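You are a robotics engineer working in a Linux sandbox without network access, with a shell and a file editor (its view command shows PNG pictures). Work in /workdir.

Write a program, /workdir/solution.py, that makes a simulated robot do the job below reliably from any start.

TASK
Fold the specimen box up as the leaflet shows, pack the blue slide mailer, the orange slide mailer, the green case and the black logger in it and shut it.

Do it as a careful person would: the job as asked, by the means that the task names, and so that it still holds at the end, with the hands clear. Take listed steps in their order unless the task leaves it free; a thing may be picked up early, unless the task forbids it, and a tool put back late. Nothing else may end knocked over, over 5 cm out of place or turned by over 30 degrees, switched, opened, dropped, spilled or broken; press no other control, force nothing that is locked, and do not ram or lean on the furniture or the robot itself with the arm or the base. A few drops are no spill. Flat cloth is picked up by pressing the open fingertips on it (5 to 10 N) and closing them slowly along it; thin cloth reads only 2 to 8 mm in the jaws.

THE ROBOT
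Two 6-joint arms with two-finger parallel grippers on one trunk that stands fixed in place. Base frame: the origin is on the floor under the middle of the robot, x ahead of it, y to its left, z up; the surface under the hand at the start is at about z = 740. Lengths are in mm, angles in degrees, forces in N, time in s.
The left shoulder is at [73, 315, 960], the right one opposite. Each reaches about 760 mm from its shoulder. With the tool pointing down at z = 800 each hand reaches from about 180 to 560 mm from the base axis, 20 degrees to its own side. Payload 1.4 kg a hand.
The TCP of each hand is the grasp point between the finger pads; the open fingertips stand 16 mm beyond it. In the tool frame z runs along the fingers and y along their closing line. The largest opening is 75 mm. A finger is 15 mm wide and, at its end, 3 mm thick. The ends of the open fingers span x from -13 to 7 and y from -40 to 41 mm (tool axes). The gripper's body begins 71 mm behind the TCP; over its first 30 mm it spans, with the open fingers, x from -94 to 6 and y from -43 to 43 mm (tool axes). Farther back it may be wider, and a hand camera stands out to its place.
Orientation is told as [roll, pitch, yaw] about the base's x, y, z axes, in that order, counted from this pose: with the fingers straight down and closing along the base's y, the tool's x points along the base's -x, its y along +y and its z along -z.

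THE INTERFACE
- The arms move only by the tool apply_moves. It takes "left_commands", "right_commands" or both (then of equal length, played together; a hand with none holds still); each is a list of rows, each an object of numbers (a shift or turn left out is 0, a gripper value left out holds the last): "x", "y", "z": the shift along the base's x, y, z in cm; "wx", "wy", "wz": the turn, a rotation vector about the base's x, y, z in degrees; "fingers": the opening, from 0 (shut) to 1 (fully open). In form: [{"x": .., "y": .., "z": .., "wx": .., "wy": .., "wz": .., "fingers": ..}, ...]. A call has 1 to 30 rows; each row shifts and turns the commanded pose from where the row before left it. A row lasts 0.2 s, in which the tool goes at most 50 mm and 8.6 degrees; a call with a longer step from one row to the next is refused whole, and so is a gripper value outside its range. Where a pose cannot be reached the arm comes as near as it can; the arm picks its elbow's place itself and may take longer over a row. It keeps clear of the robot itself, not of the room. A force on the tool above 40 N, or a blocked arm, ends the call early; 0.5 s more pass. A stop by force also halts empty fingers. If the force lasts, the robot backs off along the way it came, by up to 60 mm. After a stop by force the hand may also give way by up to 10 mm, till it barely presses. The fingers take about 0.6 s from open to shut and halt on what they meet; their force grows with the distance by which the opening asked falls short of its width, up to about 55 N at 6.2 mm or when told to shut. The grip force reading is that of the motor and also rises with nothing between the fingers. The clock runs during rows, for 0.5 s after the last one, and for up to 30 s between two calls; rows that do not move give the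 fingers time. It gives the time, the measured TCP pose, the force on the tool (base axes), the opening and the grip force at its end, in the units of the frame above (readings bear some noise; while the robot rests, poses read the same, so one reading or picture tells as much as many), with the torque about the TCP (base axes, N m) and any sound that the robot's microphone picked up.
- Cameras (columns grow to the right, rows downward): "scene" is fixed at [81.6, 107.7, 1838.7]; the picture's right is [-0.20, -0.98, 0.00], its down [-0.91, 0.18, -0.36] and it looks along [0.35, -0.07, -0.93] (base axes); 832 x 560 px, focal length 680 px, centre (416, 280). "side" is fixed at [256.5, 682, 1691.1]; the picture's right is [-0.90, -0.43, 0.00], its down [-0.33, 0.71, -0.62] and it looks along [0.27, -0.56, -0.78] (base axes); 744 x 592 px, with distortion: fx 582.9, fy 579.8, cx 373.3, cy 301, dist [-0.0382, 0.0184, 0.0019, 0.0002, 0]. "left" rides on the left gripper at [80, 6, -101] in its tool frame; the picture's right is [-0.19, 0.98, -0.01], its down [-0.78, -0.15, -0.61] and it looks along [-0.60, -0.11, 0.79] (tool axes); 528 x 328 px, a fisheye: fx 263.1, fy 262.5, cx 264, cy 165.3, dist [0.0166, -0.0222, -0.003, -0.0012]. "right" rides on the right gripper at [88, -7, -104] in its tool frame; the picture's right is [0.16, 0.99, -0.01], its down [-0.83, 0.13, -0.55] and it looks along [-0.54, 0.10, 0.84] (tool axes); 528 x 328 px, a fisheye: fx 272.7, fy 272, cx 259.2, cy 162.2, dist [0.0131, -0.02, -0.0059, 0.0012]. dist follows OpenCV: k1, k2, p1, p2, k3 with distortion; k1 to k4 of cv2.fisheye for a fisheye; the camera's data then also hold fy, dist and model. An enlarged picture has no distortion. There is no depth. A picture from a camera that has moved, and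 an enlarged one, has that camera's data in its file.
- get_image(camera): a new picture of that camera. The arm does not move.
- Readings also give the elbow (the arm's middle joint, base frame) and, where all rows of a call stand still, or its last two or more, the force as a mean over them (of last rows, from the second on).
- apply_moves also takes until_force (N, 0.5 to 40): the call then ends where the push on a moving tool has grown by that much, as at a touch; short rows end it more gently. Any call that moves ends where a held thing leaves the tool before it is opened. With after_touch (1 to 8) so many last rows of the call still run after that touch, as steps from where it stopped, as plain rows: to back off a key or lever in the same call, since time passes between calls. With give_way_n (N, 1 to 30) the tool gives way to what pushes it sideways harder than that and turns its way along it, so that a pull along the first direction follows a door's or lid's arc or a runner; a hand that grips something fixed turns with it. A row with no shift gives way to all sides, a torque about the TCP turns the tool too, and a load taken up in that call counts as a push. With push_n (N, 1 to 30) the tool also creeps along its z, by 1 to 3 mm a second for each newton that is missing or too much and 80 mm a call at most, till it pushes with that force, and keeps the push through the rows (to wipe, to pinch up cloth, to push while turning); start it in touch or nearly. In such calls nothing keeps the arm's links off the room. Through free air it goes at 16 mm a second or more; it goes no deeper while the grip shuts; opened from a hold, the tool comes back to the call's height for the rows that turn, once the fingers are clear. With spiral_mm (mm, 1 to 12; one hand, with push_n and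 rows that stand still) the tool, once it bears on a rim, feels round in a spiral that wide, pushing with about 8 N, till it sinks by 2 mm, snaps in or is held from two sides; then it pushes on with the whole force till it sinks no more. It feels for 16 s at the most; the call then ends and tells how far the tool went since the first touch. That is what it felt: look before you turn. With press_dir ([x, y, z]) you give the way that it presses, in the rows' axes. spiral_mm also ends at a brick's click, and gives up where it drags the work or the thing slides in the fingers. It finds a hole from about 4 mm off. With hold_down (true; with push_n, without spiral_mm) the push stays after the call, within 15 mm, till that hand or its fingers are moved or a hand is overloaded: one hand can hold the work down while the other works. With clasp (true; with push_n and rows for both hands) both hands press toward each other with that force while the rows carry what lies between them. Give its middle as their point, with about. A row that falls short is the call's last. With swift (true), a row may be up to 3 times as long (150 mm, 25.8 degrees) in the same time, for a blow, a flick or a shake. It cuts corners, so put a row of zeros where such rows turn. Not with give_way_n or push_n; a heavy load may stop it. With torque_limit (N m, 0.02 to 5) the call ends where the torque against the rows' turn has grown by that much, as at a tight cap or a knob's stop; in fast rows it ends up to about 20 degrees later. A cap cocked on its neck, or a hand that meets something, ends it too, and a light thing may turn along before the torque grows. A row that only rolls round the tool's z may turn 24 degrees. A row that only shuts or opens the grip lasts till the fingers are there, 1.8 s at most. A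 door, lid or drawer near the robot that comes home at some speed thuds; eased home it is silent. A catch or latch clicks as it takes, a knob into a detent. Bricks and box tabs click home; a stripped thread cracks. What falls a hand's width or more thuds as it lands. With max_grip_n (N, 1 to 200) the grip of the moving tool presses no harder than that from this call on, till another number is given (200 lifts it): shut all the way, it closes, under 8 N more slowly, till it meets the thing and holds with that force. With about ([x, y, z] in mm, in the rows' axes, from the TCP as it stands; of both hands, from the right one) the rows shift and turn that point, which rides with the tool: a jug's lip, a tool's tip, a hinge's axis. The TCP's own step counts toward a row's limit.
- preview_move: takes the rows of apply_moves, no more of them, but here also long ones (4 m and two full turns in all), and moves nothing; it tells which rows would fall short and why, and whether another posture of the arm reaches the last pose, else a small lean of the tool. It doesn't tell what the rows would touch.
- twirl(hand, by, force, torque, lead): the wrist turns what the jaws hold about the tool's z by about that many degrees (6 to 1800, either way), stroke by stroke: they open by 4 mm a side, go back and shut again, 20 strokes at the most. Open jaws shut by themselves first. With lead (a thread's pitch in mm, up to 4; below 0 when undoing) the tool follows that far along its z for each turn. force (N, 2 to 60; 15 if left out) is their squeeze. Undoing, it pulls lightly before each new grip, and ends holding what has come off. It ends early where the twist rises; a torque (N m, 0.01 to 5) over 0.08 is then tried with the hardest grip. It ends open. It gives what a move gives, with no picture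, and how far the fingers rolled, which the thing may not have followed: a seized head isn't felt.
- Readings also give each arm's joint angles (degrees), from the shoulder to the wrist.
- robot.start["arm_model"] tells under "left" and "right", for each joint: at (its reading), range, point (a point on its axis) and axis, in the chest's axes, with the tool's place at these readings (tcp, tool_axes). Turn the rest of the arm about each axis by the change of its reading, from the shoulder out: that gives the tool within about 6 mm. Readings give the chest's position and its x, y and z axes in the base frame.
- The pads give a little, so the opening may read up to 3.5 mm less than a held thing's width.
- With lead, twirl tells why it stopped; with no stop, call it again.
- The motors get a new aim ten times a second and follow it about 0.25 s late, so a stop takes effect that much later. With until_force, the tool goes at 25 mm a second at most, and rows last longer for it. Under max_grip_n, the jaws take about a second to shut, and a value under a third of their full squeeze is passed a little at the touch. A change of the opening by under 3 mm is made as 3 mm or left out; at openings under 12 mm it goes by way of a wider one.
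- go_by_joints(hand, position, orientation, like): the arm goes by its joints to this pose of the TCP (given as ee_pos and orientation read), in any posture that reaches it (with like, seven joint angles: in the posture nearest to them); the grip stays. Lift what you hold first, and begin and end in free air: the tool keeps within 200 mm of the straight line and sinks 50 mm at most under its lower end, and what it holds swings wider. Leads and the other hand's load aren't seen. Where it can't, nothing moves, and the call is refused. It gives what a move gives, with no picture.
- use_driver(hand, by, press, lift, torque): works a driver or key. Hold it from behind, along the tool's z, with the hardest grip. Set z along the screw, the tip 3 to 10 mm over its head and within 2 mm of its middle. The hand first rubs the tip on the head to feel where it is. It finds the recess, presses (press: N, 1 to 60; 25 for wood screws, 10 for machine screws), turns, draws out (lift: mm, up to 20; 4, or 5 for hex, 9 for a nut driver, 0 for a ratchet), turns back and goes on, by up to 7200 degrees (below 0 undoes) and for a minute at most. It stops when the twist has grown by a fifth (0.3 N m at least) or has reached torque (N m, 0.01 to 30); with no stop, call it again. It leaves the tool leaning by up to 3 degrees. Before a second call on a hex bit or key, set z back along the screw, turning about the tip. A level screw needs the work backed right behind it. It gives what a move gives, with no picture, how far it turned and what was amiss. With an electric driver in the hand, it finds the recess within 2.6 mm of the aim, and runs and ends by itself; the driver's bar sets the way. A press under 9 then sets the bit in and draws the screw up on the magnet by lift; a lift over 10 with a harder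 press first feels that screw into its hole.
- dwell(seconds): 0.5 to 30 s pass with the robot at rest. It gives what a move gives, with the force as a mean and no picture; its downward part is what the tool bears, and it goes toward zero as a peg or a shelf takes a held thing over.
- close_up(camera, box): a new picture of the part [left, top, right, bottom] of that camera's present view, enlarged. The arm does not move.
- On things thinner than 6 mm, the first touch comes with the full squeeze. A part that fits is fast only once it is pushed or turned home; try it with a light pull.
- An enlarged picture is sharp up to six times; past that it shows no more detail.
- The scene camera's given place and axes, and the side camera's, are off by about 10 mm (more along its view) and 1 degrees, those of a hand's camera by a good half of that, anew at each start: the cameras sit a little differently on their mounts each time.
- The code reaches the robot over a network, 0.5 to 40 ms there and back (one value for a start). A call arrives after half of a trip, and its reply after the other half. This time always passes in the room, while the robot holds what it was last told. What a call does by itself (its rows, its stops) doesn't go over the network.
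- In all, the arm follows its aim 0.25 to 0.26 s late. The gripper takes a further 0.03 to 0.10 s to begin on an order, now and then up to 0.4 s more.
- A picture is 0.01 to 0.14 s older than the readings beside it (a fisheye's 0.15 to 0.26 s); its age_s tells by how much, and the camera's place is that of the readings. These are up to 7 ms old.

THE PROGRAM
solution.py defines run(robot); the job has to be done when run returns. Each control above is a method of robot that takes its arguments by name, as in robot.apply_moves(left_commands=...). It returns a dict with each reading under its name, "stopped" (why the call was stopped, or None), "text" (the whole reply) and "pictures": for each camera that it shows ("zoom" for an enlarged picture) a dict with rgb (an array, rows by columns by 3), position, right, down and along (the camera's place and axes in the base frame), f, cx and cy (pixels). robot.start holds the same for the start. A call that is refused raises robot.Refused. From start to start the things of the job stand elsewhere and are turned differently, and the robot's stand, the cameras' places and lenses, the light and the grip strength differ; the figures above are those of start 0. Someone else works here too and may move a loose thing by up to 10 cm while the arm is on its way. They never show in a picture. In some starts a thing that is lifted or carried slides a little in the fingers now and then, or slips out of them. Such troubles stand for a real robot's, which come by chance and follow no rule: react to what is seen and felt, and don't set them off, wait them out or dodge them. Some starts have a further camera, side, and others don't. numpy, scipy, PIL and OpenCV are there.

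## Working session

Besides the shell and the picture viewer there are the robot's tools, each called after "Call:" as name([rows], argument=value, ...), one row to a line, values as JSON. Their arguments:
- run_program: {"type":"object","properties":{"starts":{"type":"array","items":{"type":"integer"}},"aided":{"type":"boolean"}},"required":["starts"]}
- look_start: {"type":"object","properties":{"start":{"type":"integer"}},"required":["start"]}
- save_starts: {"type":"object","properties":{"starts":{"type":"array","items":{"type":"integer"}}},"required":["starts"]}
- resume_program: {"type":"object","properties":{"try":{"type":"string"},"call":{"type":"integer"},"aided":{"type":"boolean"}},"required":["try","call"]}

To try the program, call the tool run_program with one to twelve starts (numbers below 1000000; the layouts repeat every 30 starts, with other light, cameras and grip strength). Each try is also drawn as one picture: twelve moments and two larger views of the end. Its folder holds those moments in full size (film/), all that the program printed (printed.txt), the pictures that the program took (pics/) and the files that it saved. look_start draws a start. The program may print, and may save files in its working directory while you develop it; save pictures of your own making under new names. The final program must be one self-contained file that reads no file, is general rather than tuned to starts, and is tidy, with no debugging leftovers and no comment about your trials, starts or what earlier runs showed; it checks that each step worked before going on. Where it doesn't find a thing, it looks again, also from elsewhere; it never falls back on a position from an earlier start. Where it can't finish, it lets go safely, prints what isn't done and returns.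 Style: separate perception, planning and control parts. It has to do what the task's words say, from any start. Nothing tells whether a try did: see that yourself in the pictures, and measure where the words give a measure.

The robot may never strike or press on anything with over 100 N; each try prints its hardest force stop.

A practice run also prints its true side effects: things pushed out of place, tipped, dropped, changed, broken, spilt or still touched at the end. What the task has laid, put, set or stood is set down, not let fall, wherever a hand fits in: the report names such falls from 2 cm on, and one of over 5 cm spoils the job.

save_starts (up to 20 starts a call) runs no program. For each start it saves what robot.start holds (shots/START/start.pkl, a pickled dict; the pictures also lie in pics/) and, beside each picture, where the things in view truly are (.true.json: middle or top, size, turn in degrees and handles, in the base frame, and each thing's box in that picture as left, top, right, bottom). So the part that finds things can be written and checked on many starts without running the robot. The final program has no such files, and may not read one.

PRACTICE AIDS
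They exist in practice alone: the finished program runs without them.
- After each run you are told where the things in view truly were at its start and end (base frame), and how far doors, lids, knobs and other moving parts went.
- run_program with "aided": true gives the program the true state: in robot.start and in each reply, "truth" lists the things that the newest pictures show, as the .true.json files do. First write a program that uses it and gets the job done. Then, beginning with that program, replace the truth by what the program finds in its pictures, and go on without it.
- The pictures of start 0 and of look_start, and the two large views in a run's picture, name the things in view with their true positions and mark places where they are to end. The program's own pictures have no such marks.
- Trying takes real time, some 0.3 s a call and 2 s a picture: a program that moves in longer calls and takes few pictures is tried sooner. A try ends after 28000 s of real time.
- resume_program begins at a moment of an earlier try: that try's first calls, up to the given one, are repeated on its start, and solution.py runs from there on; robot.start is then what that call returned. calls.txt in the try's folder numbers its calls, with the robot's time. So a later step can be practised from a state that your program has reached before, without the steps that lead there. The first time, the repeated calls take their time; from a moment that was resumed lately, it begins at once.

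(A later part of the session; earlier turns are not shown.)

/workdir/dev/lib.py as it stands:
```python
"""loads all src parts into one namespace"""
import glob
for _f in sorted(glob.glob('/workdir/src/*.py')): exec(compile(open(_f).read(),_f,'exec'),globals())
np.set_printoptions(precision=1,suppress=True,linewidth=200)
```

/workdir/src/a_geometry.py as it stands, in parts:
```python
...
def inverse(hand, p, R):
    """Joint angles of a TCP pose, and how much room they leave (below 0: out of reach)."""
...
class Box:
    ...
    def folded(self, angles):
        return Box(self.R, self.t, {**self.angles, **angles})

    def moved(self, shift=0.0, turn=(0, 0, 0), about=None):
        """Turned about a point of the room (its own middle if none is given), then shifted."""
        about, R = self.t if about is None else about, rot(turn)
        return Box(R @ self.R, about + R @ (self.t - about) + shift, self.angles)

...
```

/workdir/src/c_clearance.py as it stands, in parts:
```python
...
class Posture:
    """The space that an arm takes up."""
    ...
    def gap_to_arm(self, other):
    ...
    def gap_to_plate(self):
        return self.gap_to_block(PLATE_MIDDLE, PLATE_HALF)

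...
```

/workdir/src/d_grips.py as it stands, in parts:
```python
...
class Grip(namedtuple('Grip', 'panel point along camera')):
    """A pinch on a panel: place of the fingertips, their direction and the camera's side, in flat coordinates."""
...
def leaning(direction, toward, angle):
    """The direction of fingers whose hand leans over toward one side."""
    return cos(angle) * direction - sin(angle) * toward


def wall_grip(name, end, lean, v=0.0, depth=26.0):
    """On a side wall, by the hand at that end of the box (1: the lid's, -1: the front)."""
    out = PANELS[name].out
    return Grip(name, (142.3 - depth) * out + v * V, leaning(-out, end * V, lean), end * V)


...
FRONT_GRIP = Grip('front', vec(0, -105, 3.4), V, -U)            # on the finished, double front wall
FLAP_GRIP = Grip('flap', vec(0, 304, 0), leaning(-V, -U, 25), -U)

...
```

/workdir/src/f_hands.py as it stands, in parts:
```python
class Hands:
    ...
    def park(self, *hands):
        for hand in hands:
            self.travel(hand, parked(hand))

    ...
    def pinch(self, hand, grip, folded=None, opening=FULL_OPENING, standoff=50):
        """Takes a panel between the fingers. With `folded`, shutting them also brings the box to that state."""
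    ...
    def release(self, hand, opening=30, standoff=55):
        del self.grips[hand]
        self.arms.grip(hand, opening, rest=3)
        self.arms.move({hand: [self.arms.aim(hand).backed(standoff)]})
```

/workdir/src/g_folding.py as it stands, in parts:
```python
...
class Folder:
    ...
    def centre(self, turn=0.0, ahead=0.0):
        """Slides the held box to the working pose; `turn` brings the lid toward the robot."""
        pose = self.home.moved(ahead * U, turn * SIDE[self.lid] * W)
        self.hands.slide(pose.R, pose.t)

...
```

```bash
cd /workdir; cat src/g_folding.py
```

```text
# ======================================================================================
# The job: folding
# ======================================================================================



class Folder:
    """Folds the box. `lid` and `front` name the hands on those sides of it."""

    def __init__(self, hands, eyes, lid):
        self.hands, self.arms, self.room, self.eyes = hands, hands.arms, hands.room, eyes
        self.lid, self.front = lid, HANDS[lid == 'left']
        self.home = Box(np.diag([1.0, SIDE[lid], 1.0]), vec(395, 0, self.room.table + CARD))

    def pressing(self, hand, point, lean=25):
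        """Fingertips on the card at a flat point, the hand leaning to its own end of the box."""
        end = V if hand == self.lid else -V
        return self.room.box.aim(point + CARD * W, leaning(-W, end, lean), end)

    def drag(self, goal):
        """Both hands press on the flat blank and slide it toward a pose."""
        hands, box = self.hands, self.room.box
        spots = {self.front: vec(10, -110, CARD), self.lid: vec(10, 200, CARD)}
        for hand, spot in spots.items():
            hands.travel(hand, touching(hand, box.point(spot) + 45 * W), 0)
        self.arms.move({hand: [touching(hand, box.point(spot) + 6 * W), touching(hand, box.point(spot), -8 * W)]
                        for hand, spot in spots.items()}, speed=60)
        turn, shift = wrap(heading(goal.R[:, 0]) - heading(box.R[:, 0])), goal.t - box.t
        paths = {}
        for hand, spot in spots.items():
            points = np.array([box.moved(k * shift, k * turn * W).point(spot) for k in np.linspace(0, 1, 9)])
            paths[hand] = [touching(hand, b, 3 * unit(b - a) - 8 * W) for a, b in zip(points, points[1:])]
        self.arms.move(paths, speed=60, rest=2)
        hands.lift_off(*HANDS)
        self.room.box = goal

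    def raise_blank(self):
        """Holds the far side wall down and tips the rest up by its near edge, till the near wall can be pinched."""
        hands, box, hand = self.hands, self.room.box, self.lid
        hands.press(self.front, self.pressing(self.front, vec(124, 0, 0), 35), 20)

        def opening_at(angle):
            return np.interp(angle, (25, 55), (FULL_OPENING, 30))

        def pad_at(angle, overlap=0.0, push=0.0, lift=0.0, gap=0.0):
            edge = box.tipped('far side', angle).point(vec(-142.3, 5, -CARD), 'near side')
            lean = np.interp(angle, (5, 40), (20, 30))
            R = tool_axes(box.way(leaning(leaning(-W, -U, 6), V, lean)), box.way(V))
            at = TIP + vec(6, -np.sign(R[:, 1] @ box.way(U)) * opening_at(angle) / 2, 0)
            return Aim.of(edge + overlap * R[:, 2] - gap * box.way(U), R, at, box.way(vec(push, 0, lift)))

        hands.travel(hand, pad_at(0, -50, gap=14), FULL_OPENING)
        self.arms.move({hand: [pad_at(0, -5, gap=14), pad_at(0, 1, 0, -2.5, gap=14), pad_at(0, 1, 2, -2.5), pad_at(0, 1, 7, -2)]}, speed=40)
        angles = np.r_[steps(0, 20, 2), steps(20, 59, 3)]
        path = [pad_at(a, np.interp(a, (25, 55), (1, 25)), np.interp(a, (10, 20, 30), (6, 4.5, 3.5)),
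                       np.interp(a, (0, 10, 25, 45), (0, 1.3, 0.8, -1.2))) for a in angles]
        for part in (slice(0, 14), slice(14, 99)):
            self.arms.move({hand: path[part]}, {hand: opening_at(angles[part])})
            self.eyes.note('lift')
        shut = path[-1].shifted(-15 * box.way(U))
        self.arms.move({hand: [path[-1].blend(shut, k) for k in steps(0, 1, 0.25)]}, {hand: 30 * steps(1, 0, 0.25)}, rest=3)
        self.arms.wait(15)
        self.room.box, hands.grips[hand] = propped(box, self.arms.where(hand))
        self.eyes.note('pinched')

    def fold_near_wall(self):
        hands, box = self.hands, self.room.box
        tipped, bent = box.angles['far side'], box.angles['near side']
        rest = springs_back_to(tipped, 15)
        hands.carry([box.tipped('far side', a).folded({'near side': bent + tipped - a}) for a in steps(tipped, rest, 4)])
        hands.lift_off(self.front)
        hands.park(self.front)
        flat = box.tipped('far side', 0).folded({'far side': rest})
        hands.carry([flat.rolled(-a).folded({'near side': bent + tipped - a}) for a in steps(rest, 0, 4)])
        self.centre(22)
        self.eyes.note('down')
        hands.fold({'near side': 149})
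        self.eyes.note('over')
        hands.crease('near side', 149, 30)
        self.centre()
        self.eyes.note('near')

    def centre(self, turn=0.0, ahead=0.0):
        """Slides the held box to the working pose; `turn` brings the lid toward the robot."""
        pose = self.home.moved(ahead * U, turn * SIDE[self.lid] * W)
        self.hands.slide(pose.R, pose.t)

    def fold_far_wall(self):
        hands = self.hands
        self.eyes.see()
        hands.pinch(self.front, wall_grip('far side', -1, 24, depth=20), self.room.box.folded({'far side': 88}))
        hands.release(self.lid)
        hands.park(self.lid)
        self.centre()
        self.eyes.note('far pinched')
        hands.fold({'far side': 149})
        self.eyes.note('over')
        hands.crease('far side', 149, 30)
        hands.release(self.front, standoff=35)
        self.eyes.note('far')

    def fold_ears(self, end):
        hands = self.hands
        worker, holder, v = (self.front, self.lid, 200) if end == 'front' else (self.lid, self.front, -165)
        hands.press(holder, self.pressing(holder, v * V, 25), 10)
        for side in ('near', 'far'):
            name = f'{side} {end} ear'
            self.eyes.see()
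            hands.pinch(worker, ear_grip(name, 8), self.room.box.folded({name: 15, side + ' side': 87}), opening=65, standoff=35)
            hands.crease(name, 158, 14)
            hands.release(worker, 20, 35)
            self.eyes.note('ear done')
        hands.lift_off(holder)

    def raise_front(self):
        """Lifts the front end by the near wall, so that the inner wall can be pinched, and stands the front up."""
        hands = self.hands
        hands.park(self.front)
        self.eyes.see()
        hands.pinch(self.lid, wall_grip('near side', 1, 22, v=35, depth=26), self.room.box.folded({'near side': 87}), opening=45)
        self.centre()
        flat = self.room.box
        hands.carry([flat.tipped('back', a) for a in steps(0, 20, 4)])
        self.eyes.note('pitched')
        hands.pinch(self.front, Grip('inner', vec(15, -165, 0), V, -U), self.room.box.folded({'front': 28}))
        self.eyes.note('inner pinched')
        hands.carry([flat.tipped('back', a).folded({'front': 48 - a}) for a in steps(20, 0, 4)])
        hands.fold({'front': 90})
        self.eyes.note('front up')
        hands.crease('front', 90, 8)
        hands.release(self.front, 40, 45)
        hands.release(self.lid)

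    def roll_front(self):
        """One finger rolls the inner wall over the ears while the other backs the front wall; then they squeeze."""
        hands, hand = self.hands, self.front
        self.eyes.see()
        hands.press(self.lid, self.pressing(self.lid, 55 * V, 42), 20)
        box = self.room.box

        def straddle(front, rolled, gap=0.0, extra=0.0):
            ridge = min(0.82 * rolled, 97)
            state = box.folded({'front': front, 'ridge': ridge, 'inner': rolled - ridge})
            inward = state.way(W, 'inner')
            point = state.point(vec(0, np.interp(rolled, (0, 90), (-172, -180)), -CARD), 'inner') - gap * inward
            R = tool_axes(box.way(leaning(-W, -V, np.interp(rolled, (70, 140), (25, 2)))), box.way(-U))
            across = R[:, 1] @ box.way(V)
            backing = np.interp(rolled, (90, 115), (-89, -83))
            opening = 56 if rolled < 90 else (box.local(point)[1] - backing) / abs(across)
            at = TIP + np.sign(across) * (opening / 2 + np.interp(rolled, (60, 90), (3, 0))) * V
            push = np.interp(rolled, (0, 15, 90), (0 if gap else 1, 4, 6)) * inward
            if rolled > 75:
                push = box.way(vec(0, np.interp(rolled, (95, 115), (1.5, 3)), -np.interp(rolled, (95, 125), (6, 8)) - extra))
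            return Aim.of(point, R, at, push), opening

        def play(moves):
            self.arms.move({hand: [aim for aim, _ in moves]}, {hand: [opening for _, opening in moves]}, speed=50)

        rest = box.angles['front']
        behind = straddle(rest, 0, 18)[0]
        outside = behind.shifted(-35 * box.way(V))
        hands.travel(hand, outside.shifted(40 * W), 56)
        self.arms.move({hand: [outside, behind]})
        play([straddle(a, 0) for a in steps(rest, 90, 6)] + [straddle(90, a) for a in steps(0, 112, 7)])
        extra = 0.0
        for rolled in (124, 134, 144, 154):
            play([straddle(90, rolled, extra=extra)])
            extra += self.arms.insist(hand, -W, 10 - extra)
            self.eyes.note(f'rolling {extra}', box.point(-60 * V), 110)
        self.room.box = box = box.folded({'front': 90, 'ridge': 90, 'inner': 90})
        grip = Grip('front', vec(0, -81.55 - 12, 3.4), V, -U)
        start, opening = self.arms.aim(hand), self.arms.arm[hand].opening
        self.arms.move({hand: [start.blend(grip.on(box), k) for k in steps(0, 1, 0.15)]},
                       {hand: 10 + (opening - 10) * steps(1, 0, 0.15)})
        hands.grips[hand] = grip

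    def lock_front(self):
        """Squeezes the double wall flat and leans the hand, so that its inner pad drives the tabs into the slots."""
        hands, arms, hand, box = self.hands, self.arms, self.front, self.room.box
        grip = hands.grips[hand]._replace(point=vec(0, -81.55 - 15, 3.4))
        clicks = arms.clicks
        for attempt in range(4):
            arms.grip(hand, 0, rest=5, max_grip_n=200)
            if arms.width(hand) > 9.5:
                arms.wait(15)
            self.eyes.note('squeezed', box.point(-60 * V), 110)
            arms.grip(hand, 14, rest=3)
            arms.move({hand: [grip.on(box)]})
            arms.grip(hand, 0, rest=7, max_grip_n=22 + 5 * attempt)
            arms.move({hand: [grip._replace(along=leaning(V, W, lean)).on(box, -5 * W) for lean in (8, 15, 22)]}, turning=20, rest=3)
            self.eyes.note('leaned', box.point(-60 * V), 110)
            arms.move({hand: [grip.on(box)]})
            if arms.clicks > clicks:
                break
        arms.grip(hand, 45, max_grip_n=200)
        hands.release(hand, 45, 60)
        self.room.box = box.folded({'near side': 90, 'far side': 90})
        hands.lift_off(self.lid)
        hands.park(self.lid)
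        self.eyes.see()
        hands.press(hand, self.room.box.aim(vec(0, -75.5, 53), -W, -U), 28)
        arms.wait(2)
        self.eyes.note('pressed', box.point(-60 * V), 110)
        hands.lift_off(hand)

    def raise_back(self):
        """Stands the tray on its back wall, which the table holds flat, and sets it down again with the lid raised."""
        hands, hand = self.hands, self.lid
        hands.park(self.front)
        self.eyes.see()
        hands.pinch(hand, Grip('front', FRONT_GRIP.point + 20 * U, leaning(V, -U, 15), -U), opening=45, standoff=45)
        self.centre()
        flat, grip = self.room.box, hands.grips[hand]

        def standing(angle, force):
            box = flat.moved(U * angle / 4).tipped('back', angle)
            aim = grip.on(box)
            return aim.pushing(-force * W, (box.point(125 * V, 'back') - aim.p) @ aim.R)

        rest = springs_back_to(90, 20)
        self.arms.move({hand: [standing(a, 0.12 * a) for a in steps(0, 88, 6)]})
        self.room.box = flat.tipped('back', 88)
        self.eyes.note('standing', flat.point(100 * V), 200)
        self.arms.wait(20)
        self.arms.move({hand: [standing(a, np.interp(a, (rest, 88), (0, 10))) for a in steps(88, 0, 6)]})
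        self.room.box = flat.folded({'back': rest})
        hands.release(hand, 45, 55)
        hands.park(hand)
        self.eyes.note('lid raised', flat.point(100 * V), 200)
        self.eyes.see()
        hands.pinch(self.front, FRONT_GRIP, opening=45, standoff=45)

    def crease_wing(self, side):
        """The holding hand turns the tray so that the other can follow the wing all the way."""
        hands, name = self.hands, side + ' wing'
        self.centre(*{'near': (5, 15), 'far': (24, 0)}[side])
        self.eyes.see()
        hands.pinch(self.lid, wing_grip(name), self.room.box.folded({name: 50}), standoff=45)
        self.eyes.note('wing pinched', self.room.box.point(150 * V + 80 * W))
        hands.fold({name: 156})
        self.eyes.note('wing', self.room.box.point(150 * V + 80 * W))
        hands.crease(name, 156, 30)
        hands.release(self.lid, 30, 50)
        self.eyes.note('wing done', self.room.box.point(150 * V + 80 * W))

    def crease_flap(self):
        """With the flap between the fingers, gives the lid's crease and the flap's their first bend."""
        hands = self.hands
        self.centre()
        self.eyes.see()
        box = self.room.box
        hands.pinch(self.lid, FLAP_GRIP, opening=60, standoff=40)
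        back = box.angles['back']
        hands.fold({'back': back + 2, 'lid': 98 - back, 'flap': 3})
        self.eyes.note('lid', self.room.box.point(150 * V + 80 * W))
        self.arms.wait(5)
        lid = springs_back_to(98 - back, 5)
        hands.fold({'back': back - 6, 'lid': lid - 4, 'flap': 20})
        hands.fold({'flap': 92})
        self.eyes.note('flap', self.room.box.point(150 * V + 80 * W))
        hands.fold({'back': back, 'lid': lid, 'flap': springs_back_to(92)})
        hands.release(self.lid, 30, 45)
        hands.release(self.front, 35, 50)
        self.eyes.note('flap done', self.room.box.point(150 * V + 80 * W))

    def lower_lid(self):
        """One hand stops the tray; the other pushes the back wall up with one finger and the lid over with the other."""
        hands, arms, hand = self.hands, self.arms, self.lid
        self.eyes.see()
        box = self.room.box
        steady = box.aim(vec(0, -85, 42), leaning(-W, -V, 42), -U)
        hands.travel(self.front, steady.backed(40), 0)
        arms.move({self.front: [steady]}, speed=50)
        back, lid = box.angles['back'], max(box.angles['lid'], 10)
        start, opening = behind_lid(box.folded({'lid': lid}), 12, 0)
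        hands.travel(hand, start.backed(120), opening)
        arms.move({hand: [start.backed(10)]}, speed=70)
        stages = np.array([(back, lid, 12, 0), (90, lid, 12, 6), (90, 48, 45, 4), (90, 62, 62, 3), (88, 66, 62, 0)])
        for a, b in zip(stages, stages[1:]):
            states = a + (b - a) * steps(0, 1, 0.2)[:, None]
            moves = [behind_lid(box.folded({'back': back, 'lid': lid}), *rest) for back, lid, *rest in states]
            arms.move({hand: [aim for aim, _ in moves], self.front: [steady.pushing(-V * aim.force) for aim, _ in moves]},
                      {hand: [opening for _, opening in moves]}, speed=40)
            self.room.box = box.folded({'back': b[0], 'lid': b[1]})
            self.eyes.note('lowering', box.point(80 * W))
        arms.move({self.front: [steady, steady.shifted(box.way(vec(0, -50, 20)))]})

    def tuck_flap(self):
        """A finger pushes the flap's edge in over the front wall and guides it while the other hand lowers the lid."""
        hands, arms, hand = self.hands, self.arms, self.front
        self.eyes.see()
        box = self.room.box
        edge = box.local(box.point(328 * V, 'flap'))

        def guide(v, height, push):
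            return box.aim(vec(0, v, height), leaning(-W, -V, 17), -U, force=push * V)

        def both(moves):
            behind = [behind_lid(box.folded({'back': 90, 'lid': lid}), 62, push, down) for _, _, lid, push, down in moves]
            arms.move({hand: [guide(v, height, push) for v, height, _, push, _ in moves], self.lid: [aim for aim, _ in behind]},
                      {self.lid: [opening for _, opening in behind]}, speed=30)

        low = max(edge[2] - 28, 60)
        hands.travel(hand, guide(edge[1] - 30, low, 0), 0)
        both([(edge[1] - 4, low, 64, 0, 2), (-80, low, 66, 2.5, 2)])
        self.eyes.note('flap in', box.point(60 * W))
        both([(-69, 58, 69, 5, 2)])
        self.eyes.note('flap in', box.point(60 * W))
        arms.settle(*HANDS, most=4)
        self.eyes.note(f'flap in {arms.arm[hand].extra.round(1)} {arms.arm[self.lid].extra.round(1)}', box.point(60 * W))
        both([(-69, 56, 74, 5, 4), (-71, 56, 80, 5, 6)])
        self.eyes.note('tucked', box.point(60 * W))
        arms.relax(*HANDS)
        both([(-85, 62, 82, 1, 4), (-85, 100, 82, 0, 4)])
        self.eyes.note('free', box.point(60 * W))
        top = box.aim(vec(0, -50, 53), leaning(-W, -V, 17), -U)
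        arms.move({hand: [top.shifted(45 * W), top.pushing(-4 * W), top.pushing(-14 * W)]}, speed=40)
        self.room.box = box.folded({'back': 90, 'lid': 90, 'flap': 90})
        self.eyes.note('shut', box.point(60 * W))
        arms.move({self.lid: [arms.aim(self.lid).backed(100)]})
        arms.wait(20)
        hands.lift_off(hand, height=110)
        self.eyes.note('off', box.point(60 * W))
        arms.wait(10)
        self.eyes.note('later', box.point(60 * W))
```

```bash
cd /workdir; cat dev/harness.py dev/dry.py dev/d1.py; cat dev/o dev/m
```

```text
"""practice harness: truth as eyes, state keeping for resume, compact log"""
from lib import *
import pickle, sys, glob, traceback
TRUE={'front':'front wall','ridge':'wall top','inner':'inner wall','back':'back wall','lid':'lid','flap':'lid flap'}
def truename(n,mirror):
    if n in TRUE: return TRUE[n]
    s,r=n.split(' ',1); return ('right' if (s=='far')!=mirror else 'left')+' '+{'wing':'lid wing'}.get(r,r)
SHORT=lambda n:''.join(w[0] for w in n.split()) if ' ' in n else n
class Spy:
    """counts calls, keeps truth"""
    def __init__(s,robot,n=0): s.r=robot; s.start=robot.start; s.n=n; s.truth=robot.start.get('truth'); s.Refused=robot.Refused; s.pics=0
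    def __getattr__(s,name):
        def f(**k):
            r=getattr(s.r,name)(**k); s.n+=1
            if r.get('truth'): s.truth=r['truth']
            if r.get('pictures'): s.pics+=1
            snd=[l[:200] for l in r['text'].split('\n') if l.strip() and not l.startswith(('left','right','chest','clock'))] if name in('apply_moves','dwell') else 0
            if snd: print(f'   [{s.n}]',snd)
            return r
        return f
class TruthEyes:
    def __init__(s,spy,arms,room,cams): s.spy,s.arms,s.room,s.cams=spy,arms,room,cams; s.shots=('side',)
    def things(s): return {t['name'].replace('specimen box ',''):t for t in s.spy.truth}
    def angles(s):
        T=s.things(); m=np.linalg.det(s.room.box.R)<0
        A={n:T[truename(n,m)]['now'] for n in PANELS if n!='base' and truename(n,m) in T}
        t=T.get('specimen box')
        if 'back' not in A and 'lid' in A and t and t['tilt']<3:
            b=Box(rot(t['yaw']*W),vec(*t['centre'])); c=b.local(vec(*T['lid']['centre']))
            g=np.arange(-10,110,0.5); A['back']=g[np.argmin([np.linalg.norm(b.local(b.folded({'back':a,'lid':A['lid']}).point(209*V,'lid'))[1:]-c[1:]) for a in g])]
        return A
    def see(s):
        T=s.things(); b=s.room.box; t=T['specimen box']; d=np.linalg.det(b.R)
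        if t['tilt']<4:
            R=rot(t['yaw']*W)@np.diag([np.sign(d),1,1]); b=Box(R,vec(*t['centre'][:2],s.room.table+1.5),b.angles)
        s.room.box=b.folded(s.angles())
    def snap(s,P=None,half=150,cams=None):
        for cam in cams or s.shots:
            if cam in HANDS: s.spy.get_image(camera=cam); continue
            c=s.cams[cam]; d=(s.room.box.t+30*W if P is None else P)-c['position']; z=d@c['along']
            u,v=c['f']*(d@c['right'])/z+c['cx'],c['f']*(d@c['down'])/z+c['cy']; a=half*c['f']/z; H,Wd=c['rgb'].shape[:2]
            s.spy.close_up(camera=cam,box=[int(x) for x in(max(0,u-a*1.4),max(0,v-a),min(Wd,u+a*1.4),min(H,v+a))])
    def note(s,tag,P=None,half=170,snap=True):
        if snap: s.snap(P,half)
        t=s.things().get('specimen box',{}); o=f"[{s.spy.n}|{s.arms.reply['clock']:.0f}s|p{s.spy.pics}] {tag}: box{t.get('centre')} y{t.get('yaw')} t{t.get('tilt')} "
        o+=' '.join(f'{SHORT(n)}={a:.0f}' for n,a in s.angles().items())
        for h in HANDS:
            a=s.arms.aim(h)
            if a.p[2]<1000 and abs(a.p[1])<380 : o+=f" |{h[0]} e{(s.arms.where(h).point()-a.point()).round()} F{s.arms.force(h).round()} g{s.arms.width(h)}/{s.arms.reply[h+'_grasp_force']:.0f}"
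        print(o.replace('.0,',',').replace('.0]',']').replace('. ',' ').replace('.]',']').replace('  ',' ').replace('  ',' '))
OFFS={'right':np.array([0.59,-0.29,0.81,-1.11,2.07,2.]),'left':np.array([1.09,-2.57,4.51,-5.41,1.02,1.15])}
def begin(robot,resume=None):
    sys.stdout=open('out.txt','w',buffering=1)
    spy=Spy(robot); arms=Arms(spy); room=Room(); room.table=739.7; hands=Hands(arms,room)
    eyes=TruthEyes(spy,arms,room,pickle.load(open('/workdir/shots/0/start.pkl','rb'))['pictures']); f=Folder(hands,eyes,'left'); f.hist={}
    if resume:
        H=pickle.load(open(glob.glob(f'/workdir/runs/{resume}_*/hist.pkl')[0],'rb')); f.hist={k:v for k,v in H.items() if k<=robot.start['clock']+0.3}
        st=pickle.loads(f.hist[max(f.hist)]); spy.n=st['n']; room.__dict__.update(st['room']); hands.grips=st['grips']
        for h in HANDS: arms.arm[h].__dict__.update(st[h])
    else:
        for h in HANDS: arms.arm[h].offsets=OFFS[h]; arms.arm[h].rebase(robot.start)
        room.table=739.7; room.box=Box(rot(-6.85*W),vec(473,-13,741.2))
    def mark(tag):
        f.hist[arms.reply['clock']]=pickle.dumps(dict(n=spy.n,room=room.__dict__,grips=hands.grips,**{h:arms.arm[h].__dict__ for h in HANDS}))
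        pickle.dump(f.hist,open('hist.pkl','wb')); print(f'== {tag}: call {spy.n}')
    f.mark=mark; return f
def do(f,*steps):
    try:
        for s in steps:
            f.mark('before '+s); eval(s,globals(),{'f':f})
        f.mark('end')
    except Exception: traceback.print_exc(limit=-4,file=sys.stdout); f.eyes.note('failed')
def canon(f,cx=400,y=0,n=3):
    goal=f.home
    for i in range(n):
        b=f.room.box
        if np.linalg.norm(b.t-goal.t)<10 and abs(heading(b.R[:,0]))<3: break
        f.drag(goal); f.eyes.see(); f.eyes.note('dragged',snap=False)
from lib import *
import pickle, inspect
def start_reply(s=0):
    return pickle.load(open(f'/workdir/shots/{s}/start.pkl','rb'))
def boxblend(a,b,k):
    if a is b: return a
    w=turn_of(b.R@a.R.T); R=rot(w)
    if np.linalg.norm(w)<3: t=a.t+k*(b.t-a.t)
    else:
        ax=unit(w); d=b.t-R@a.t; dp=d-ax*(ax@d); c=np.linalg.lstsq(np.eye(3)-R,dp,rcond=1e-6)[0]; t=c+rot(k*w)@(a.t-c)+k*ax*(ax@d)
    return Box(rot(k*w)@a.R,t,{n:a.angles[n]+k*(b.angles[n]-a.angles[n]) for n in PANELS})
CN=['upper','elbow','fore','cuff','j5','j5b','cyl','body','body','stalk','cam']+['fing','fing','crank']*2
def pair(P):
    k=np.linspace(0,1,9)[:,None]; A,B=[p.ends[:,None,0]+(p.ends[:,None,1]-p.ends[:,None,0])*k for p in (P['left'],P['right'])]
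    d=np.linalg.norm(A[:,None,:,None]-B[None,:,None,:],axis=-1).min((2,3))-CAPSULE_RADIUS[:,None]-CAPSULE_RADIUS
    i,j=np.unravel_index(d.argmin(),d.shape); return CN[i]+'/'+CN[j]
class DryArms(Arms):
    """kinematic check only"""
    def __init__(s,reply):
        class R: start=reply
        super().__init__(R); s.trace=[]; s.frames=[]; s.time=0
    def call(s,c,**k): s.time+=k.get('seconds',0); return s.reply
    def where(s,h): return s.aim(h)
    def resync(s,*a): pass
    def width(s,h): return max(s.arm[h].opening,2)
    def _commands(s,aims):
        s.time+=.2
        for h,a in aims.items():
            arm=s.arm[h]; arm.q,room=inverse(h,a.p,a.R); arm.aim=a; arm.room=room
        s.trace.append({h:(a.q,a.opening,getattr(a,'room',99)) for h,a in s.arm.items()}); return aims
    def move(s,*a,**k):
        s.flush(); s.before=s.room.box; s.boxes=None
        fr=inspect.stack(0)[1]
        if fr.function=='carry': s.boxes=fr.frame.f_locals['boxes']; k=dict(speed=1e5,turning=1e5)
        super().move(*a,**k)
    def _play(s,plan,l,o):
        rows=plan[0]
        f=[x for x in inspect.stack(0)[2:] if x.function not in('move','grip','<lambda>','<module>')]; s.time+=.8
        s.tag='<'.join(f'{x.function}:{x.lineno}' for x in f[:3]); s.hands=list(rows)
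        s.trace.append({h:(a.q,a.opening,getattr(a,'room',99)) for h,a in s.arm.items()})
    def flush(s):
        T=s.trace; s.trace=[]
        if not T: return
        m={}
        def low(k,v,x=''):
            if v<m.get(k,(1e9,))[0]: m[k]=(v,x)
        for i,t in enumerate(T):
            if i%2 and i<len(T)-1: continue
            b=s.boxes[min(i,len(s.boxes)-1)] if s.boxes else boxblend(s.before,s.room.box,min(1,(i+1)/max(1,len(T)-1))); P={h:Posture(h,q,o) for h,(q,o,_) in t.items()}
            g=P['left'].gap_to_arm(P['right'])-25; low('arms',g,pair(P) if g<0 else '')
            for h in HANDS:
                if h in s.hands:
                    low(h[0]+' room',t[h][2]-9,str(t[h][0].round())); low(h[0]+' plate',P[h].gap_to_plate()-25)
                    c,r=P[h].balls(True); low(h[0]+' table',(c[:,2]-r)[r>0].min()-s.room.table-8)
                c,r=P[h].balls(True); far=np.r_[np.ones((r>0).sum(),bool),np.tile(FINGER_SKIN[:,2]<-25,2)]
                for n in PANELS:
                    lo,hi=PANELS[n].outline.min(0),PANELS[n].outline.max(0); mid=b.point([*(lo+hi)/2,0],n)
                    be=np.abs((c-mid)@b.frame(n)[0])-vec(*(hi-lo)/2,CARD); d=np.linalg.norm(np.maximum(be,0),axis=1)+np.minimum(be.max(1),0)-r
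                    low(f'{h[0]} {n}',d[far].min()-3,'body' if r[far][d[far].argmin()]>0 else 'fing')
        bad={k:v for k,v in m.items() if v[0]<0 and not(v[1]=='fing' and v[0]<-3.5 and any(k[2:]==g.panel for g in s.grips.values()))}
        s.frames.append((s.tag,T[-1],s.room.box))
        if bad: print(len(s.frames)-1,s.tag,'|',', '.join(f'{k} {v[0]:.0f} {v[1]}' for k,v in bad.items()))
class DryEyes:
    def __getattr__(s,n): return lambda *a,**k: None
def setup(cx=400,lid='left',angles={},y=0):
    room=Room(); room.table=740; s=SIDE[lid]; room.box=Box(np.diag([1.,s,1]),vec(cx,y*s,741.5)).folded(angles)
    arms=DryArms(start_reply()); arms.room=room; hands=Hands(arms,room); arms.grips=hands.grips; return Folder(hands,DryEyes(),lid)
def draw(frames,path='/workdir/pics/m.png',cols=4,S=0.62):
    ims=[]
    for tag,t,b in frames:
        im=np.full((660,430,3),255,np.uint8)
        for k,f in enumerate((lambda P:np.stack([215-P[...,1]*S,330-(P[...,0]-130)*S],-1),lambda P:np.stack([215-P[...,1]*S,650-(P[...,2]-730)*S],-1))):
            for h,col in(('left',(200,120,0)),('right',(0,120,220))):
                P=Posture(h,*t[h][:2]); ov=im.copy()
                for e,r in list(zip(P.ends,CAPSULE_RADIUS))[2:FINGERS_FROM]: a,c=f(e).astype(int); cv2.line(ov,tuple(a),tuple(c),col,int(2*r*S))
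                for g in np.split(P.fingers,2): cv2.fillConvexPoly(ov,cv2.convexHull(f(g).astype(np.int32)),(40,40,40))
                im=cv2.addWeighted(im,.6,ov,.4,0)
            for n,p in PANELS.items(): cv2.polylines(im,[f(b.point(np.c_[p.outline,np.zeros(len(p.outline))],n)).astype(np.int32)],True,(0,130,0),1,cv2.LINE_AA)
        cv2.line(im,(0,311),(430,311),(0,0,255),1); cv2.putText(im,tag,(4,12),0,.45,(0,0,0)); ims.append(im)
    while len(ims)%cols: ims.append(0*im+255)
    cv2.imwrite(path,np.vstack([np.hstack(ims[i:i+cols]) for i in range(0,len(ims),cols)]))
from dry import *
import sys,traceback
a=sys.argv[1]
A={'0':{},'1':{'near side':80,'far side':81,**{n:90 for n in PANELS if 'ear' in n.split()}},'2':{n:90 for n in PANELS if n.split()[-1] in('side','ear','front','ridge','inner')}}[a[0]]
f=setup(395,'left',A)
try:
    if a[0]=='0': f.raise_blank(); f.fold_near_wall(); f.fold_far_wall(); f.fold_ears('front'); f.fold_ears('back')
    elif a[0]=='1': f.raise_front(); f.roll_front(); f.lock_front()
    else: f.raise_back(); f.crease_wing('near'); f.crease_wing('far'); f.crease_flap(); f.lower_lid(); f.tuck_flap()
except Trouble: traceback.print_exc(limit=-3)
f.arms.flush(); print('time',f.arms.time,len(f.arms.frames))
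if len(sys.argv)>2: draw([f.arms.frames[int(i)] for i in sys.argv[2:]])
#!/bin/bash
cat $(ls -d /workdir/runs/${1:-}* | tail -1)/out.txt | sed -E "s/ [a-z]+=-?[01]\b//g" | sed -E 's/ (front|ridge|inner|fs|ns|ffe|nfe|fbe|nbe)=(8[89]|9[01])\b//g' | sed 's/  */ /g; s/\[ /[/g; s/-0\b/0/g' | grep -v '^ *~*\^*$'
#!/bin/bash
# m run cols width n1 n2 ... : montage of the n-th pictures of a run (as counted by the harness)
d=$(ls -d /workdir/runs/$1_* | head -1); c=$2; w=$3; shift 3; all=($(ls $d/pics/*.png | grep -v /000_)); f=""
if [ $# -eq 0 ]; then f=${all[@]}; else for n in "$@"; do f="$f ${all[$((n-1))]}"; done; fi
rm -f /workdir/pics/m.png; python3 /workdir/dev/mont.py /workdir/pics/m.png $c $w $f
```

```bash
cd /workdir; dev/o 041; ls runs/041_start0 runs/041_start0/pics; cd dev; python3 d1.py 2
```

```text
== before f.raise_back(): call 148
[155|441s|p1] standing: box[419, 88, 823] y-2.0 t86 inner=93 back=86 |l e[-6 0 0] F[0 2 10] g8.6/56
[161|473s|p2] lid raised: box[399, -1, 741] y1.0 t0 ridge=86 inner=93 back=36
== before f.crease_wing('near'): call 164
[169|493s|p3] wing pinched: box[413, -1, 743] y3.0 t1 ridge=87 inner=94 nw=33 back=41 |l e[-2 -1 -1] F[-1 0 0] g7.8/8 |r e[0 -2 0] F[0 0 3] g8.6/51
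[171|497s|p4] wing: box[411, -1, 741] y3.0 t0 ridge=86 inner=94 flap=-6 nw=154 back=33 |l e[2 2 3] F[-1 0 1] g2.2/43 |r e[1 -1 0] F[1 0 2] g8.6/50
[177|534s|p5] wing done: box[411, -2, 741] y4.0 t0 ridge=86 inner=94 nw=92 back=36 |l e[0 1 0] F[0 -1 -2] g30.2/0 |r e[1 -2 0] F[1 0 1] g8.6/51
== before f.crease_wing('far'): call 177
[182|543s|p6] wing pinched: box[393, 1, 742] y24.0 t0 ridge=86 inner=94 fw=46 back=36 |l e[-2 -2 1] F[-1 0 0] g3.6/8 |r e[-2 1 1] F[-1 -1 0] g8.6/50
[184|547s|p7] wing: box[392, 2, 742] y24.0 t0 ridge=86 inner=94 flap=-6 fw=150 back=34 |l e[-5 4 -6] F[0 1 1] g3.6/9 |r e[-2 0 1] F[0 -2 0] g8.6/51
[190|584s|p8] wing done: box[392, 2, 742] y24.0 t0 ridge=86 inner=94 lid=-3 fw=90 back=38 |l e[-1 0 1] F[0 1 -1] g30.0/0 |r e[-2 0 1] F[0 0 0] g8.6/51
== before f.crease_flap(): call 190
[196|600s|p9] flap: box[395, -3, 742] y-1.0 t0 ridge=86 inner=94 flap=109 fw=90 nw=92 back=24 |l e[3 -6 3] F[-1 1 1] g2.0/55 |r e[-1 -3 0] F[0 0 1] g8.6/51
[202|608s|p10] flap done: box[395, -3, 741] y-1.0 t0 ridge=86 inner=94 flap=55 fw=90 nw=92 back=34 |l e[-2 -3 0] F[0 1 0] g30.0/0 |r e[2 -2 0] F[0 -1 -1] g34.8/0
== before setattr(f.eyes,'shots',('right',)): call 202
== before f.lower_lid(): call 202
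[208|623s|p11] lowering: box[395, 1, 747] y-1.0 t4 ridge=86 inner=94 back=90 fw=90 nw=92 |l e[-4 0 2] F[0 7 1] g21.8/0 |r e[-2 5 0] F[0 -6 1] g0.0/42
[210|624s|p12] lowering: box[397, -5, 767] y-1.0 t19 ridge=86 inner=94 back=90 fbe=92 fw=90 nbe=92 |l e[4 -1 11] F[2 7 3] g54.4/0 |r e[-1 -6 -6] F[1 -8 -1] g0.0/42
[212|626s|p13] lowering: box[405, -24, 764] y-7.0 t16 ridge=86 inner=94 back=91 fbe=103 nbe=103 nw=92 |l e[19 12 8] F[2 10 5] g68.4/0 |r e[-4 -20 -15] F[-1 -8 0] g0.0/42
[214|628s|p14] lowering: box[399, -25, 754] y-4.0 t9 ridge=86 inner=94 back=91 fbe=104 nbe=104 nw=92 |l e[10 21 -5] F[1 6 1] g68.4/0 |r e[-4 -21 -16] F[1 -6 1] g0.0/42
== before f.tuck_flap(): call 215
Traceback (most recent call last):
 File "/workdir/dev/harness.py", line 70, in do
 f.mark('before '+s); eval(s,globals(),{'f':f})
 File "<string>", line 1, in <module>
 File "/workdir/src/g_folding.py", line 303, in tuck_flap
 hands.travel(hand, start.backed(45), opening)
 File "/workdir/src/f_hands.py", line 15, in travel
 raise Trouble(f'the {hand} hand has no way to {aim.point().round()}')
lib.Trouble: the right hand has no way to [394. 107. 944.]
[216|630s|p15] failed: box[394, -58, 766] y0.0 t2 ridge=86 inner=94 back=76 fbe=94 fw=90 nbe=94 nw=92 |l e[1 10 -6] F[0 2 0] g68.8/0 |r e[0 -4 -4] F[0 0 -1] g0.0/42
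runs/041_start0:
calls.txt
film
film.png
hist.pkl
out.txt
pics
printed.txt
solution.py

runs/041_start0/pics:
191_zoom.json
191_zoom.png
198_zoom.json
198_zoom.png
207_zoom.json
207_zoom.png
209_zoom.json
209_zoom.png
216_zoom.json
216_zoom.png
221_zoom.json
221_zoom.png
223_zoom.json
223_zoom.png
230_zoom.json
230_zoom.png
236_zoom.json
236_zoom.png
242_zoom.json
242_zoom.png
249_right.json
249_right.png
251_right.json
251_right.png
253_right.json
253_right.png
255_right.json
255_right.png
257_right.json
257_right.png
17 carry:53<fold:67<crease_wing:240 | l lid -1 fing, l flap -22 body
18 carry:53<fold:67<crease:71 | l lid -1 fing, l flap -22 body
19 carry:53<fold:67<crease:73 | l lid -1 fing, l flap -14 body
26 carry:53<fold:67<crease_wing:240 | l lid -1 fing, l flap -22 body
27 carry:53<fold:67<crease:71 | l lid -1 fing, l flap -22 body
28 carry:53<fold:67<crease:73 | l lid -1 fing, l flap -14 body
37 carry:53<fold:67<crease_flap:259 | arms -52 j5b/cuff, l room -13 [ 44.  48.  73.  92. 151.  49.]
38 carry:53<fold:67<crease_flap:261 | arms -55 j5b/cuff, l room -9 [ 44.  44.  75.  88. 149.  45.]
54 both:300<tuck_flap:307 | r flap -4 fing
55 both:300<tuck_flap:311 | r flap -3 fing
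56 both:300<tuck_flap:314 | r flap -4 fing
time 255.39999999999833 60
```

View /workdir/start0/pics/000_scene.png

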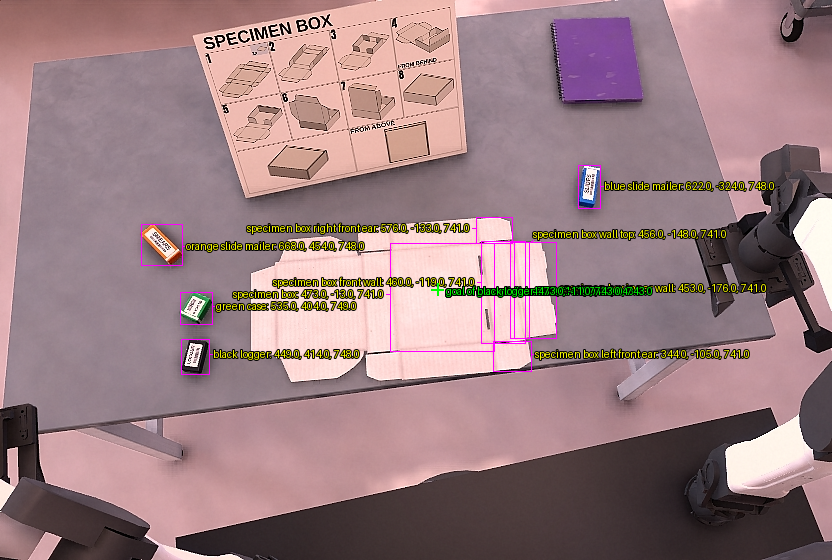

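```bash
cd /workdir/dev; cat > t10.py <<'E'
from lib import *
import itertools
A={n:90 for n in PANELS if n.split()[-1] in('side','ear','front','ridge','inner','wing')}
home=Box(np.eye(3),vec(395,0,741.5)).folded(A)
orders={'A':[(38,0,0),(40,58,3),(32,24,90)],'B':[(38,0,0),(30,-3,90),(38,56,38)]}
holds={f'fw{u},{l}':Grip('front',vec(u,-105,3.4),leaning(V,U,l),-U) for u in(-45,0,45) for l in(-30,-15,0,15)}
holds.update({f'{s},{l}':wall_grip(s+' side',-1,l,v=0,depth=22) for s in('near','far') for l in (35,50)})
for on,states in orders.items():
  res=[]
  for yaw,ahead in itertools.product((-15,0,15,30),(0,30)):
    b=home.moved(ahead*U,yaw*W)
    HP={}
    for hn,g in holds.items():
        q,r=inverse('right',*g.on(b)[:2]); P=Posture('right',q,9); HP[hn]=(P,min((r-9)*3,P.gap_to_plate()-25))
    for u,l,cam in itertools.product((-45,0,45),(-15,0,15,30,45,60),(-U,U)):
        g=Grip('flap',vec(u,304,0),leaning(-V,-U,l),cam); Ps=[];m=99
        for s in states:
            q,r=inverse('left',*g.on(b.folded(dict(zip(('back','lid','flap'),s))))[:2]); P=Posture('left',q,3); Ps.append(P); m=min(m,(r-9)*3,P.gap_to_plate()-25)
        if m<0: continue
        for hn,(P,mh) in HP.items():
            if mh<0: continue
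            gp=min(P.gap_to_arm(x) for x in Ps)-25
            res.append((round(min(m,mh,gp)),hn,yaw,ahead,u,l,cam[0],round(m),round(mh),round(gp)))
  res.sort(reverse=True); print(on)
  for r in res[:8]: print(r)
  for r in [r for r in res if r[1][:2]=='fw'][:10]: print(r)
  for r in [r for r in res if r[1]=='fw0,0'][:4]: print(r)
E
python3 t10.py
```

```text
A
(75, 'far,50', -15, 30, 0, 60, np.float64(-1.0), 75, 123, 87)
(68, 'far,50', -15, 30, 0, 45, np.float64(-1.0), 68, 123, 71)
(67, 'far,50', -15, 30, 45, 60, np.float64(-1.0), 96, 123, 67)
(67, 'far,50', -15, 0, 45, 60, np.float64(-1.0), 88, 126, 67)
(65, 'fw45,0', -15, 0, 0, 45, np.float64(-1.0), 65, 85, 67)
(65, 'far,50', -15, 0, 0, 45, np.float64(-1.0), 65, 126, 71)
(63, 'far,35', -15, 30, 0, 60, np.float64(-1.0), 75, 94, 63)
(61, 'fw45,-15', -15, 30, -45, 45, np.float64(-1.0), 61, 118, 66)
(65, 'fw45,0', -15, 0, 0, 45, np.float64(-1.0), 65, 85, 67)
(61, 'fw45,-15', -15, 30, -45, 45, np.float64(-1.0), 61, 118, 66)
(61, 'fw0,0', -15, 30, -45, 45, np.float64(-1.0), 61, 89, 67)
(59, 'fw45,-15', -15, 30, 0, 60, np.float64(-1.0), 75, 118, 59)
(59, 'fw0,0', -15, 30, 0, 60, np.float64(-1.0), 75, 89, 59)
(58, 'fw45,0', -15, 30, 45, 60, np.float64(-1.0), 96, 58, 58)
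(58, 'fw45,0', -15, 30, 0, 60, np.float64(-1.0), 75, 58, 87)
(58, 'fw45,0', -15, 30, 0, 45, np.float64(-1.0), 68, 58, 67)
(58, 'fw45,0', -15, 30, -45, 45, np.float64(-1.0), 61, 58, 97)
(58, 'fw45,0', -15, 0, 45, 60, np.float64(-1.0), 88, 85, 58)
(61, 'fw0,0', -15, 30, -45, 45, np.float64(-1.0), 61, 89, 67)
(59, 'fw0,0', -15, 30, 0, 60, np.float64(-1.0), 75, 89, 59)
(58, 'fw0,0', -15, 0, 0, 60, np.float64(-1.0), 58, 73, 59)
(46, 'fw0,0', -15, 30, -45, 60, np.float64(-1.0), 46, 89, 87)
B
(62, 'far,50', -15, 30, 0, 60, np.float64(-1.0), 62, 123, 75)
(60, 'far,50', -15, 30, -45, 45, np.float64(-1.0), 60, 123, 65)
(57, 'far,50', -15, 0, 45, 60, np.float64(-1.0), 74, 126, 57)
(56, 'fw45,0', -15, 30, 0, 60, np.float64(-1.0), 62, 58, 56)
(55, 'far,50', -15, 30, 45, 60, np.float64(-1.0), 95, 123, 55)
(51, 'far,50', -15, 30, 0, 45, np.float64(-1.0), 68, 123, 51)
(46, 'far,50', -15, 0, 0, 45, np.float64(-1.0), 65, 126, 46)
(45, 'far,50', -15, 30, 45, 45, np.float64(-1.0), 73, 123, 45)
(56, 'fw45,0', -15, 30, 0, 60, np.float64(-1.0), 62, 58, 56)
(43, 'fw45,0', -15, 30, -45, 45, np.float64(-1.0), 60, 58, 43)
(42, 'fw45,0', -15, 0, 0, 60, np.float64(-1.0), 42, 85, 56)
(42, 'fw0,15', -15, 0, 0, 60, np.float64(-1.0), 42, 51, 54)
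(37, 'fw45,0', -15, 0, -45, 45, np.float64(-1.0), 37, 85, 44)
(37, 'fw0,15', -15, 0, -45, 45, np.float64(-1.0), 37, 51, 44)
(30, 'fw45,0', -15, 30, -45, 60, np.float64(-1.0), 30, 58, 75)
(30, 'fw45,-15', -15, 30, -45, 60, np.float64(-1.0), 30, 118, 51)
(30, 'fw0,15', -15, 30, 0, 60, np.float64(-1.0), 62, 30, 54)
(30, 'fw0,15', -15, 30, -45, 60, np.float64(-1.0), 30, 30, 58)
(30, 'fw0,0', -15, 30, -45, 60, np.float64(-1.0), 30, 89, 56)
(20, 'fw0,0', -15, 30, 0, 60, np.float64(-1.0), 62, 89, 20)
(20, 'fw0,0', -15, 0, 0, 60, np.float64(-1.0), 42, 73, 20)
(19, 'fw0,0', -15, 30, -45, 45, np.float64(-1.0), 60, 89, 19)
```

```bash
cd /workdir; python3 - <<'E'
import re
p='src/d_grips.py'; s=open(p).read()
s=s.replace("FLAP_GRIP = Grip('flap', vec(0, 304, 0), leaning(-V, -U, 25), -U)","FLAP_GRIP = Grip('flap', vec(-10, 305, 0), leaning(-V, -U, 45), -U)")
open(p,'w').write(s)
p='src/g_folding.py'; s=open(p).read()
s=s.replace("""        hands = self.hands
        self.centre()
        self.eyes.see()
        box = self.room.box
        hands.pinch(self.lid, FLAP_GRIP""","""        hands = self.hands
        self.centre(-15, 20)
        self.eyes.see()
        box = self.room.box
        hands.pinch(self.lid, FLAP_GRIP""")
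s=s.replace("""        hands.release(self.lid, 30, 45)
        hands.release(self.front, 35, 50)""","""        hands.release(self.lid, 30, 60)
        hands.park(self.lid)
        self.centre()
        hands.release(self.front, 35, 50)""")
open(p,'w').write(s)
E
cd dev; python3 d1.py 2
```

```text
17 carry:53<fold:67<crease_wing:240 | l lid -1 fing, l flap -22 body
18 carry:53<fold:67<crease:71 | l lid -1 fing, l flap -22 body
19 carry:53<fold:67<crease:73 | l lid -1 fing, l flap -14 body
26 carry:53<fold:67<crease_wing:240 | l lid -1 fing, l flap -22 body
27 carry:53<fold:67<crease:71 | l lid -1 fing, l flap -22 body
28 carry:53<fold:67<crease:73 | l lid -1 fing, l flap -14 body
34 pinch:47<crease_flap:252 | l flap -2 fing
35 carry:53<fold:67<crease_flap:254 | l flap -2 fing
36 carry:53<fold:67<crease_flap:258 | l flap -2 fing
37 carry:53<fold:67<crease_flap:259 | l flap -2 fing
38 carry:53<fold:67<crease_flap:261 | l flap -2 fing
56 both:302<tuck_flap:309 | r flap -4 fing
57 both:302<tuck_flap:313 | r flap -3 fing
58 both:302<tuck_flap:316 | r flap -4 fing
time 257.5999999999983 62
```

Call:
resume_program(try="041_start0", call=190, aided=true)

```text
start 0: the program ran to its end; ended at 695 s after 53 calls; force stops 0; side effects: referral lid is still touched; picture: runs/042_start0/film.png
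truly, at the start (base frame, mm): specimen box middle [473.0, -13.0, 741.0], turned -7.0 degrees; blue slide mailer middle [622.0, -324.0, 748.0], turned -24.0 degrees; specimen box inside top [473.0, -11.0, 743.0], turned -7.0 degrees; orange slide mailer middle [668.0, 454.0, 748.0], turned -146.0 degrees; green case middle [535.0, 404.0, 749.0], turned 144.0 degrees; black logger middle [449.0, 414.0, 748.0], turned -19.0 degrees; specimen box inner wall middle [453.0, -176.0, 741.0], turned to -0.0 degrees (shut 90.0, open 0.0); specimen box wall top middle [456.0, -148.0, 741.0], turned to -0.0 degrees (shut 90.0, open 0.0); specimen box left front ear middle [344.0, -105.0, 741.0], turned to -0.0 degrees (shut 90.0, open 0.0); specimen box front wall middle [460.0, -119.0, 741.0], turned to -0.0 degrees (shut 90.0, open 0.0); specimen box right front ear middle [576.0, -133.0, 741.0], turned to -0.0 degrees (shut 90.0, open 0.0)
truly, at the end (base frame, mm): specimen box middle [393.0, 22.0, 741.0], turned 0.0 degrees; blue slide mailer middle [622.0, -324.0, 748.0], turned -24.0 degrees; specimen box inside top [393.0, 24.0, 743.0], turned 0.0 degrees; orange slide mailer middle [668.0, 454.0, 748.0], turned -146.0 degrees; green case middle [535.0, 404.0, 749.0], turned 144.0 degrees; black logger middle [449.0, 414.0, 748.0], turned -19.0 degrees; specimen box lid middle [393.0, 83.0, 854.0], turned to 54.0 degrees (shut 90.0, open 0.0); specimen box lid flap middle [393.0, 23.0, 918.0], turned to 62.9 degrees (shut 90.0, open 0.0); specimen box left lid wing middle [306.0, 65.0, 847.0], turned to 91.0 degrees (shut 90.0, open 0.0); specimen box wall top middle [393.0, -57.0, 793.0], turned to 85.4 degrees (shut 90.0, open 0.0); specimen box right lid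 wing middle [480.0, 65.0, 847.0], turned to 89.1 degrees (shut 90.0, open 0.0); specimen box back wall middle [393.0, 113.0, 765.0], turned to 67.3 degrees (shut 90.0, open 0.0); specimen box left back ear middle [330.0, 100.0, 767.0], turned to 89.2 degrees (shut 90.0, open 0.0); specimen box inner wall middle [393.0, -53.0, 768.0], turned to 93.8 degrees (shut 90.0, open 0.0); specimen box front wall middle [393.0, -60.0, 767.0], turned to 89.5 degrees (shut 90.0, open 0.0); specimen box right back ear middle [456.0, 100.0, 767.0], turned to 89.0 degrees (shut 90.0, open 0.0)
truly, parts that move: specimen box inner wall turns from 90 (shut) to 0 (open) degrees: -0 at the start, -0 to 94.2 on the way, 93.8 at the end; specimen box wall top turns from 90 (shut) to 0 (open) degrees: -0 at the start, -0 to 87.6 on the way, 85.4 at the end; specimen box left front ear turns from 90 (shut) to 0 (open) degrees: -0 at the start, -0 to 90.1 on the way, 89.6 at the end; specimen box front wall turns from 90 (shut) to 0 (open) degrees: -0 at the start, -0 to 90.5 on the way, 89.5 at the end; specimen box right front ear turns from 90 (shut) to 0 (open) degrees: -0 at the start, -0 to 90.5 on the way, 89.6 at the end; specimen box right side turns from 90 (shut) to 0 (open) degrees: 89 at the start, 89 to 89.1 on the way, 89.1 at the end; specimen box left side turns from 90 (shut) to 0 (open) degrees: 89 at the start, 89 to 89.1 on the way, 89.1 at the end; specimen box right back ear turns from 90 (shut) to 0 (open) degrees: 90 at the start, 89 to 94.5 on the way, 89 at the end
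```

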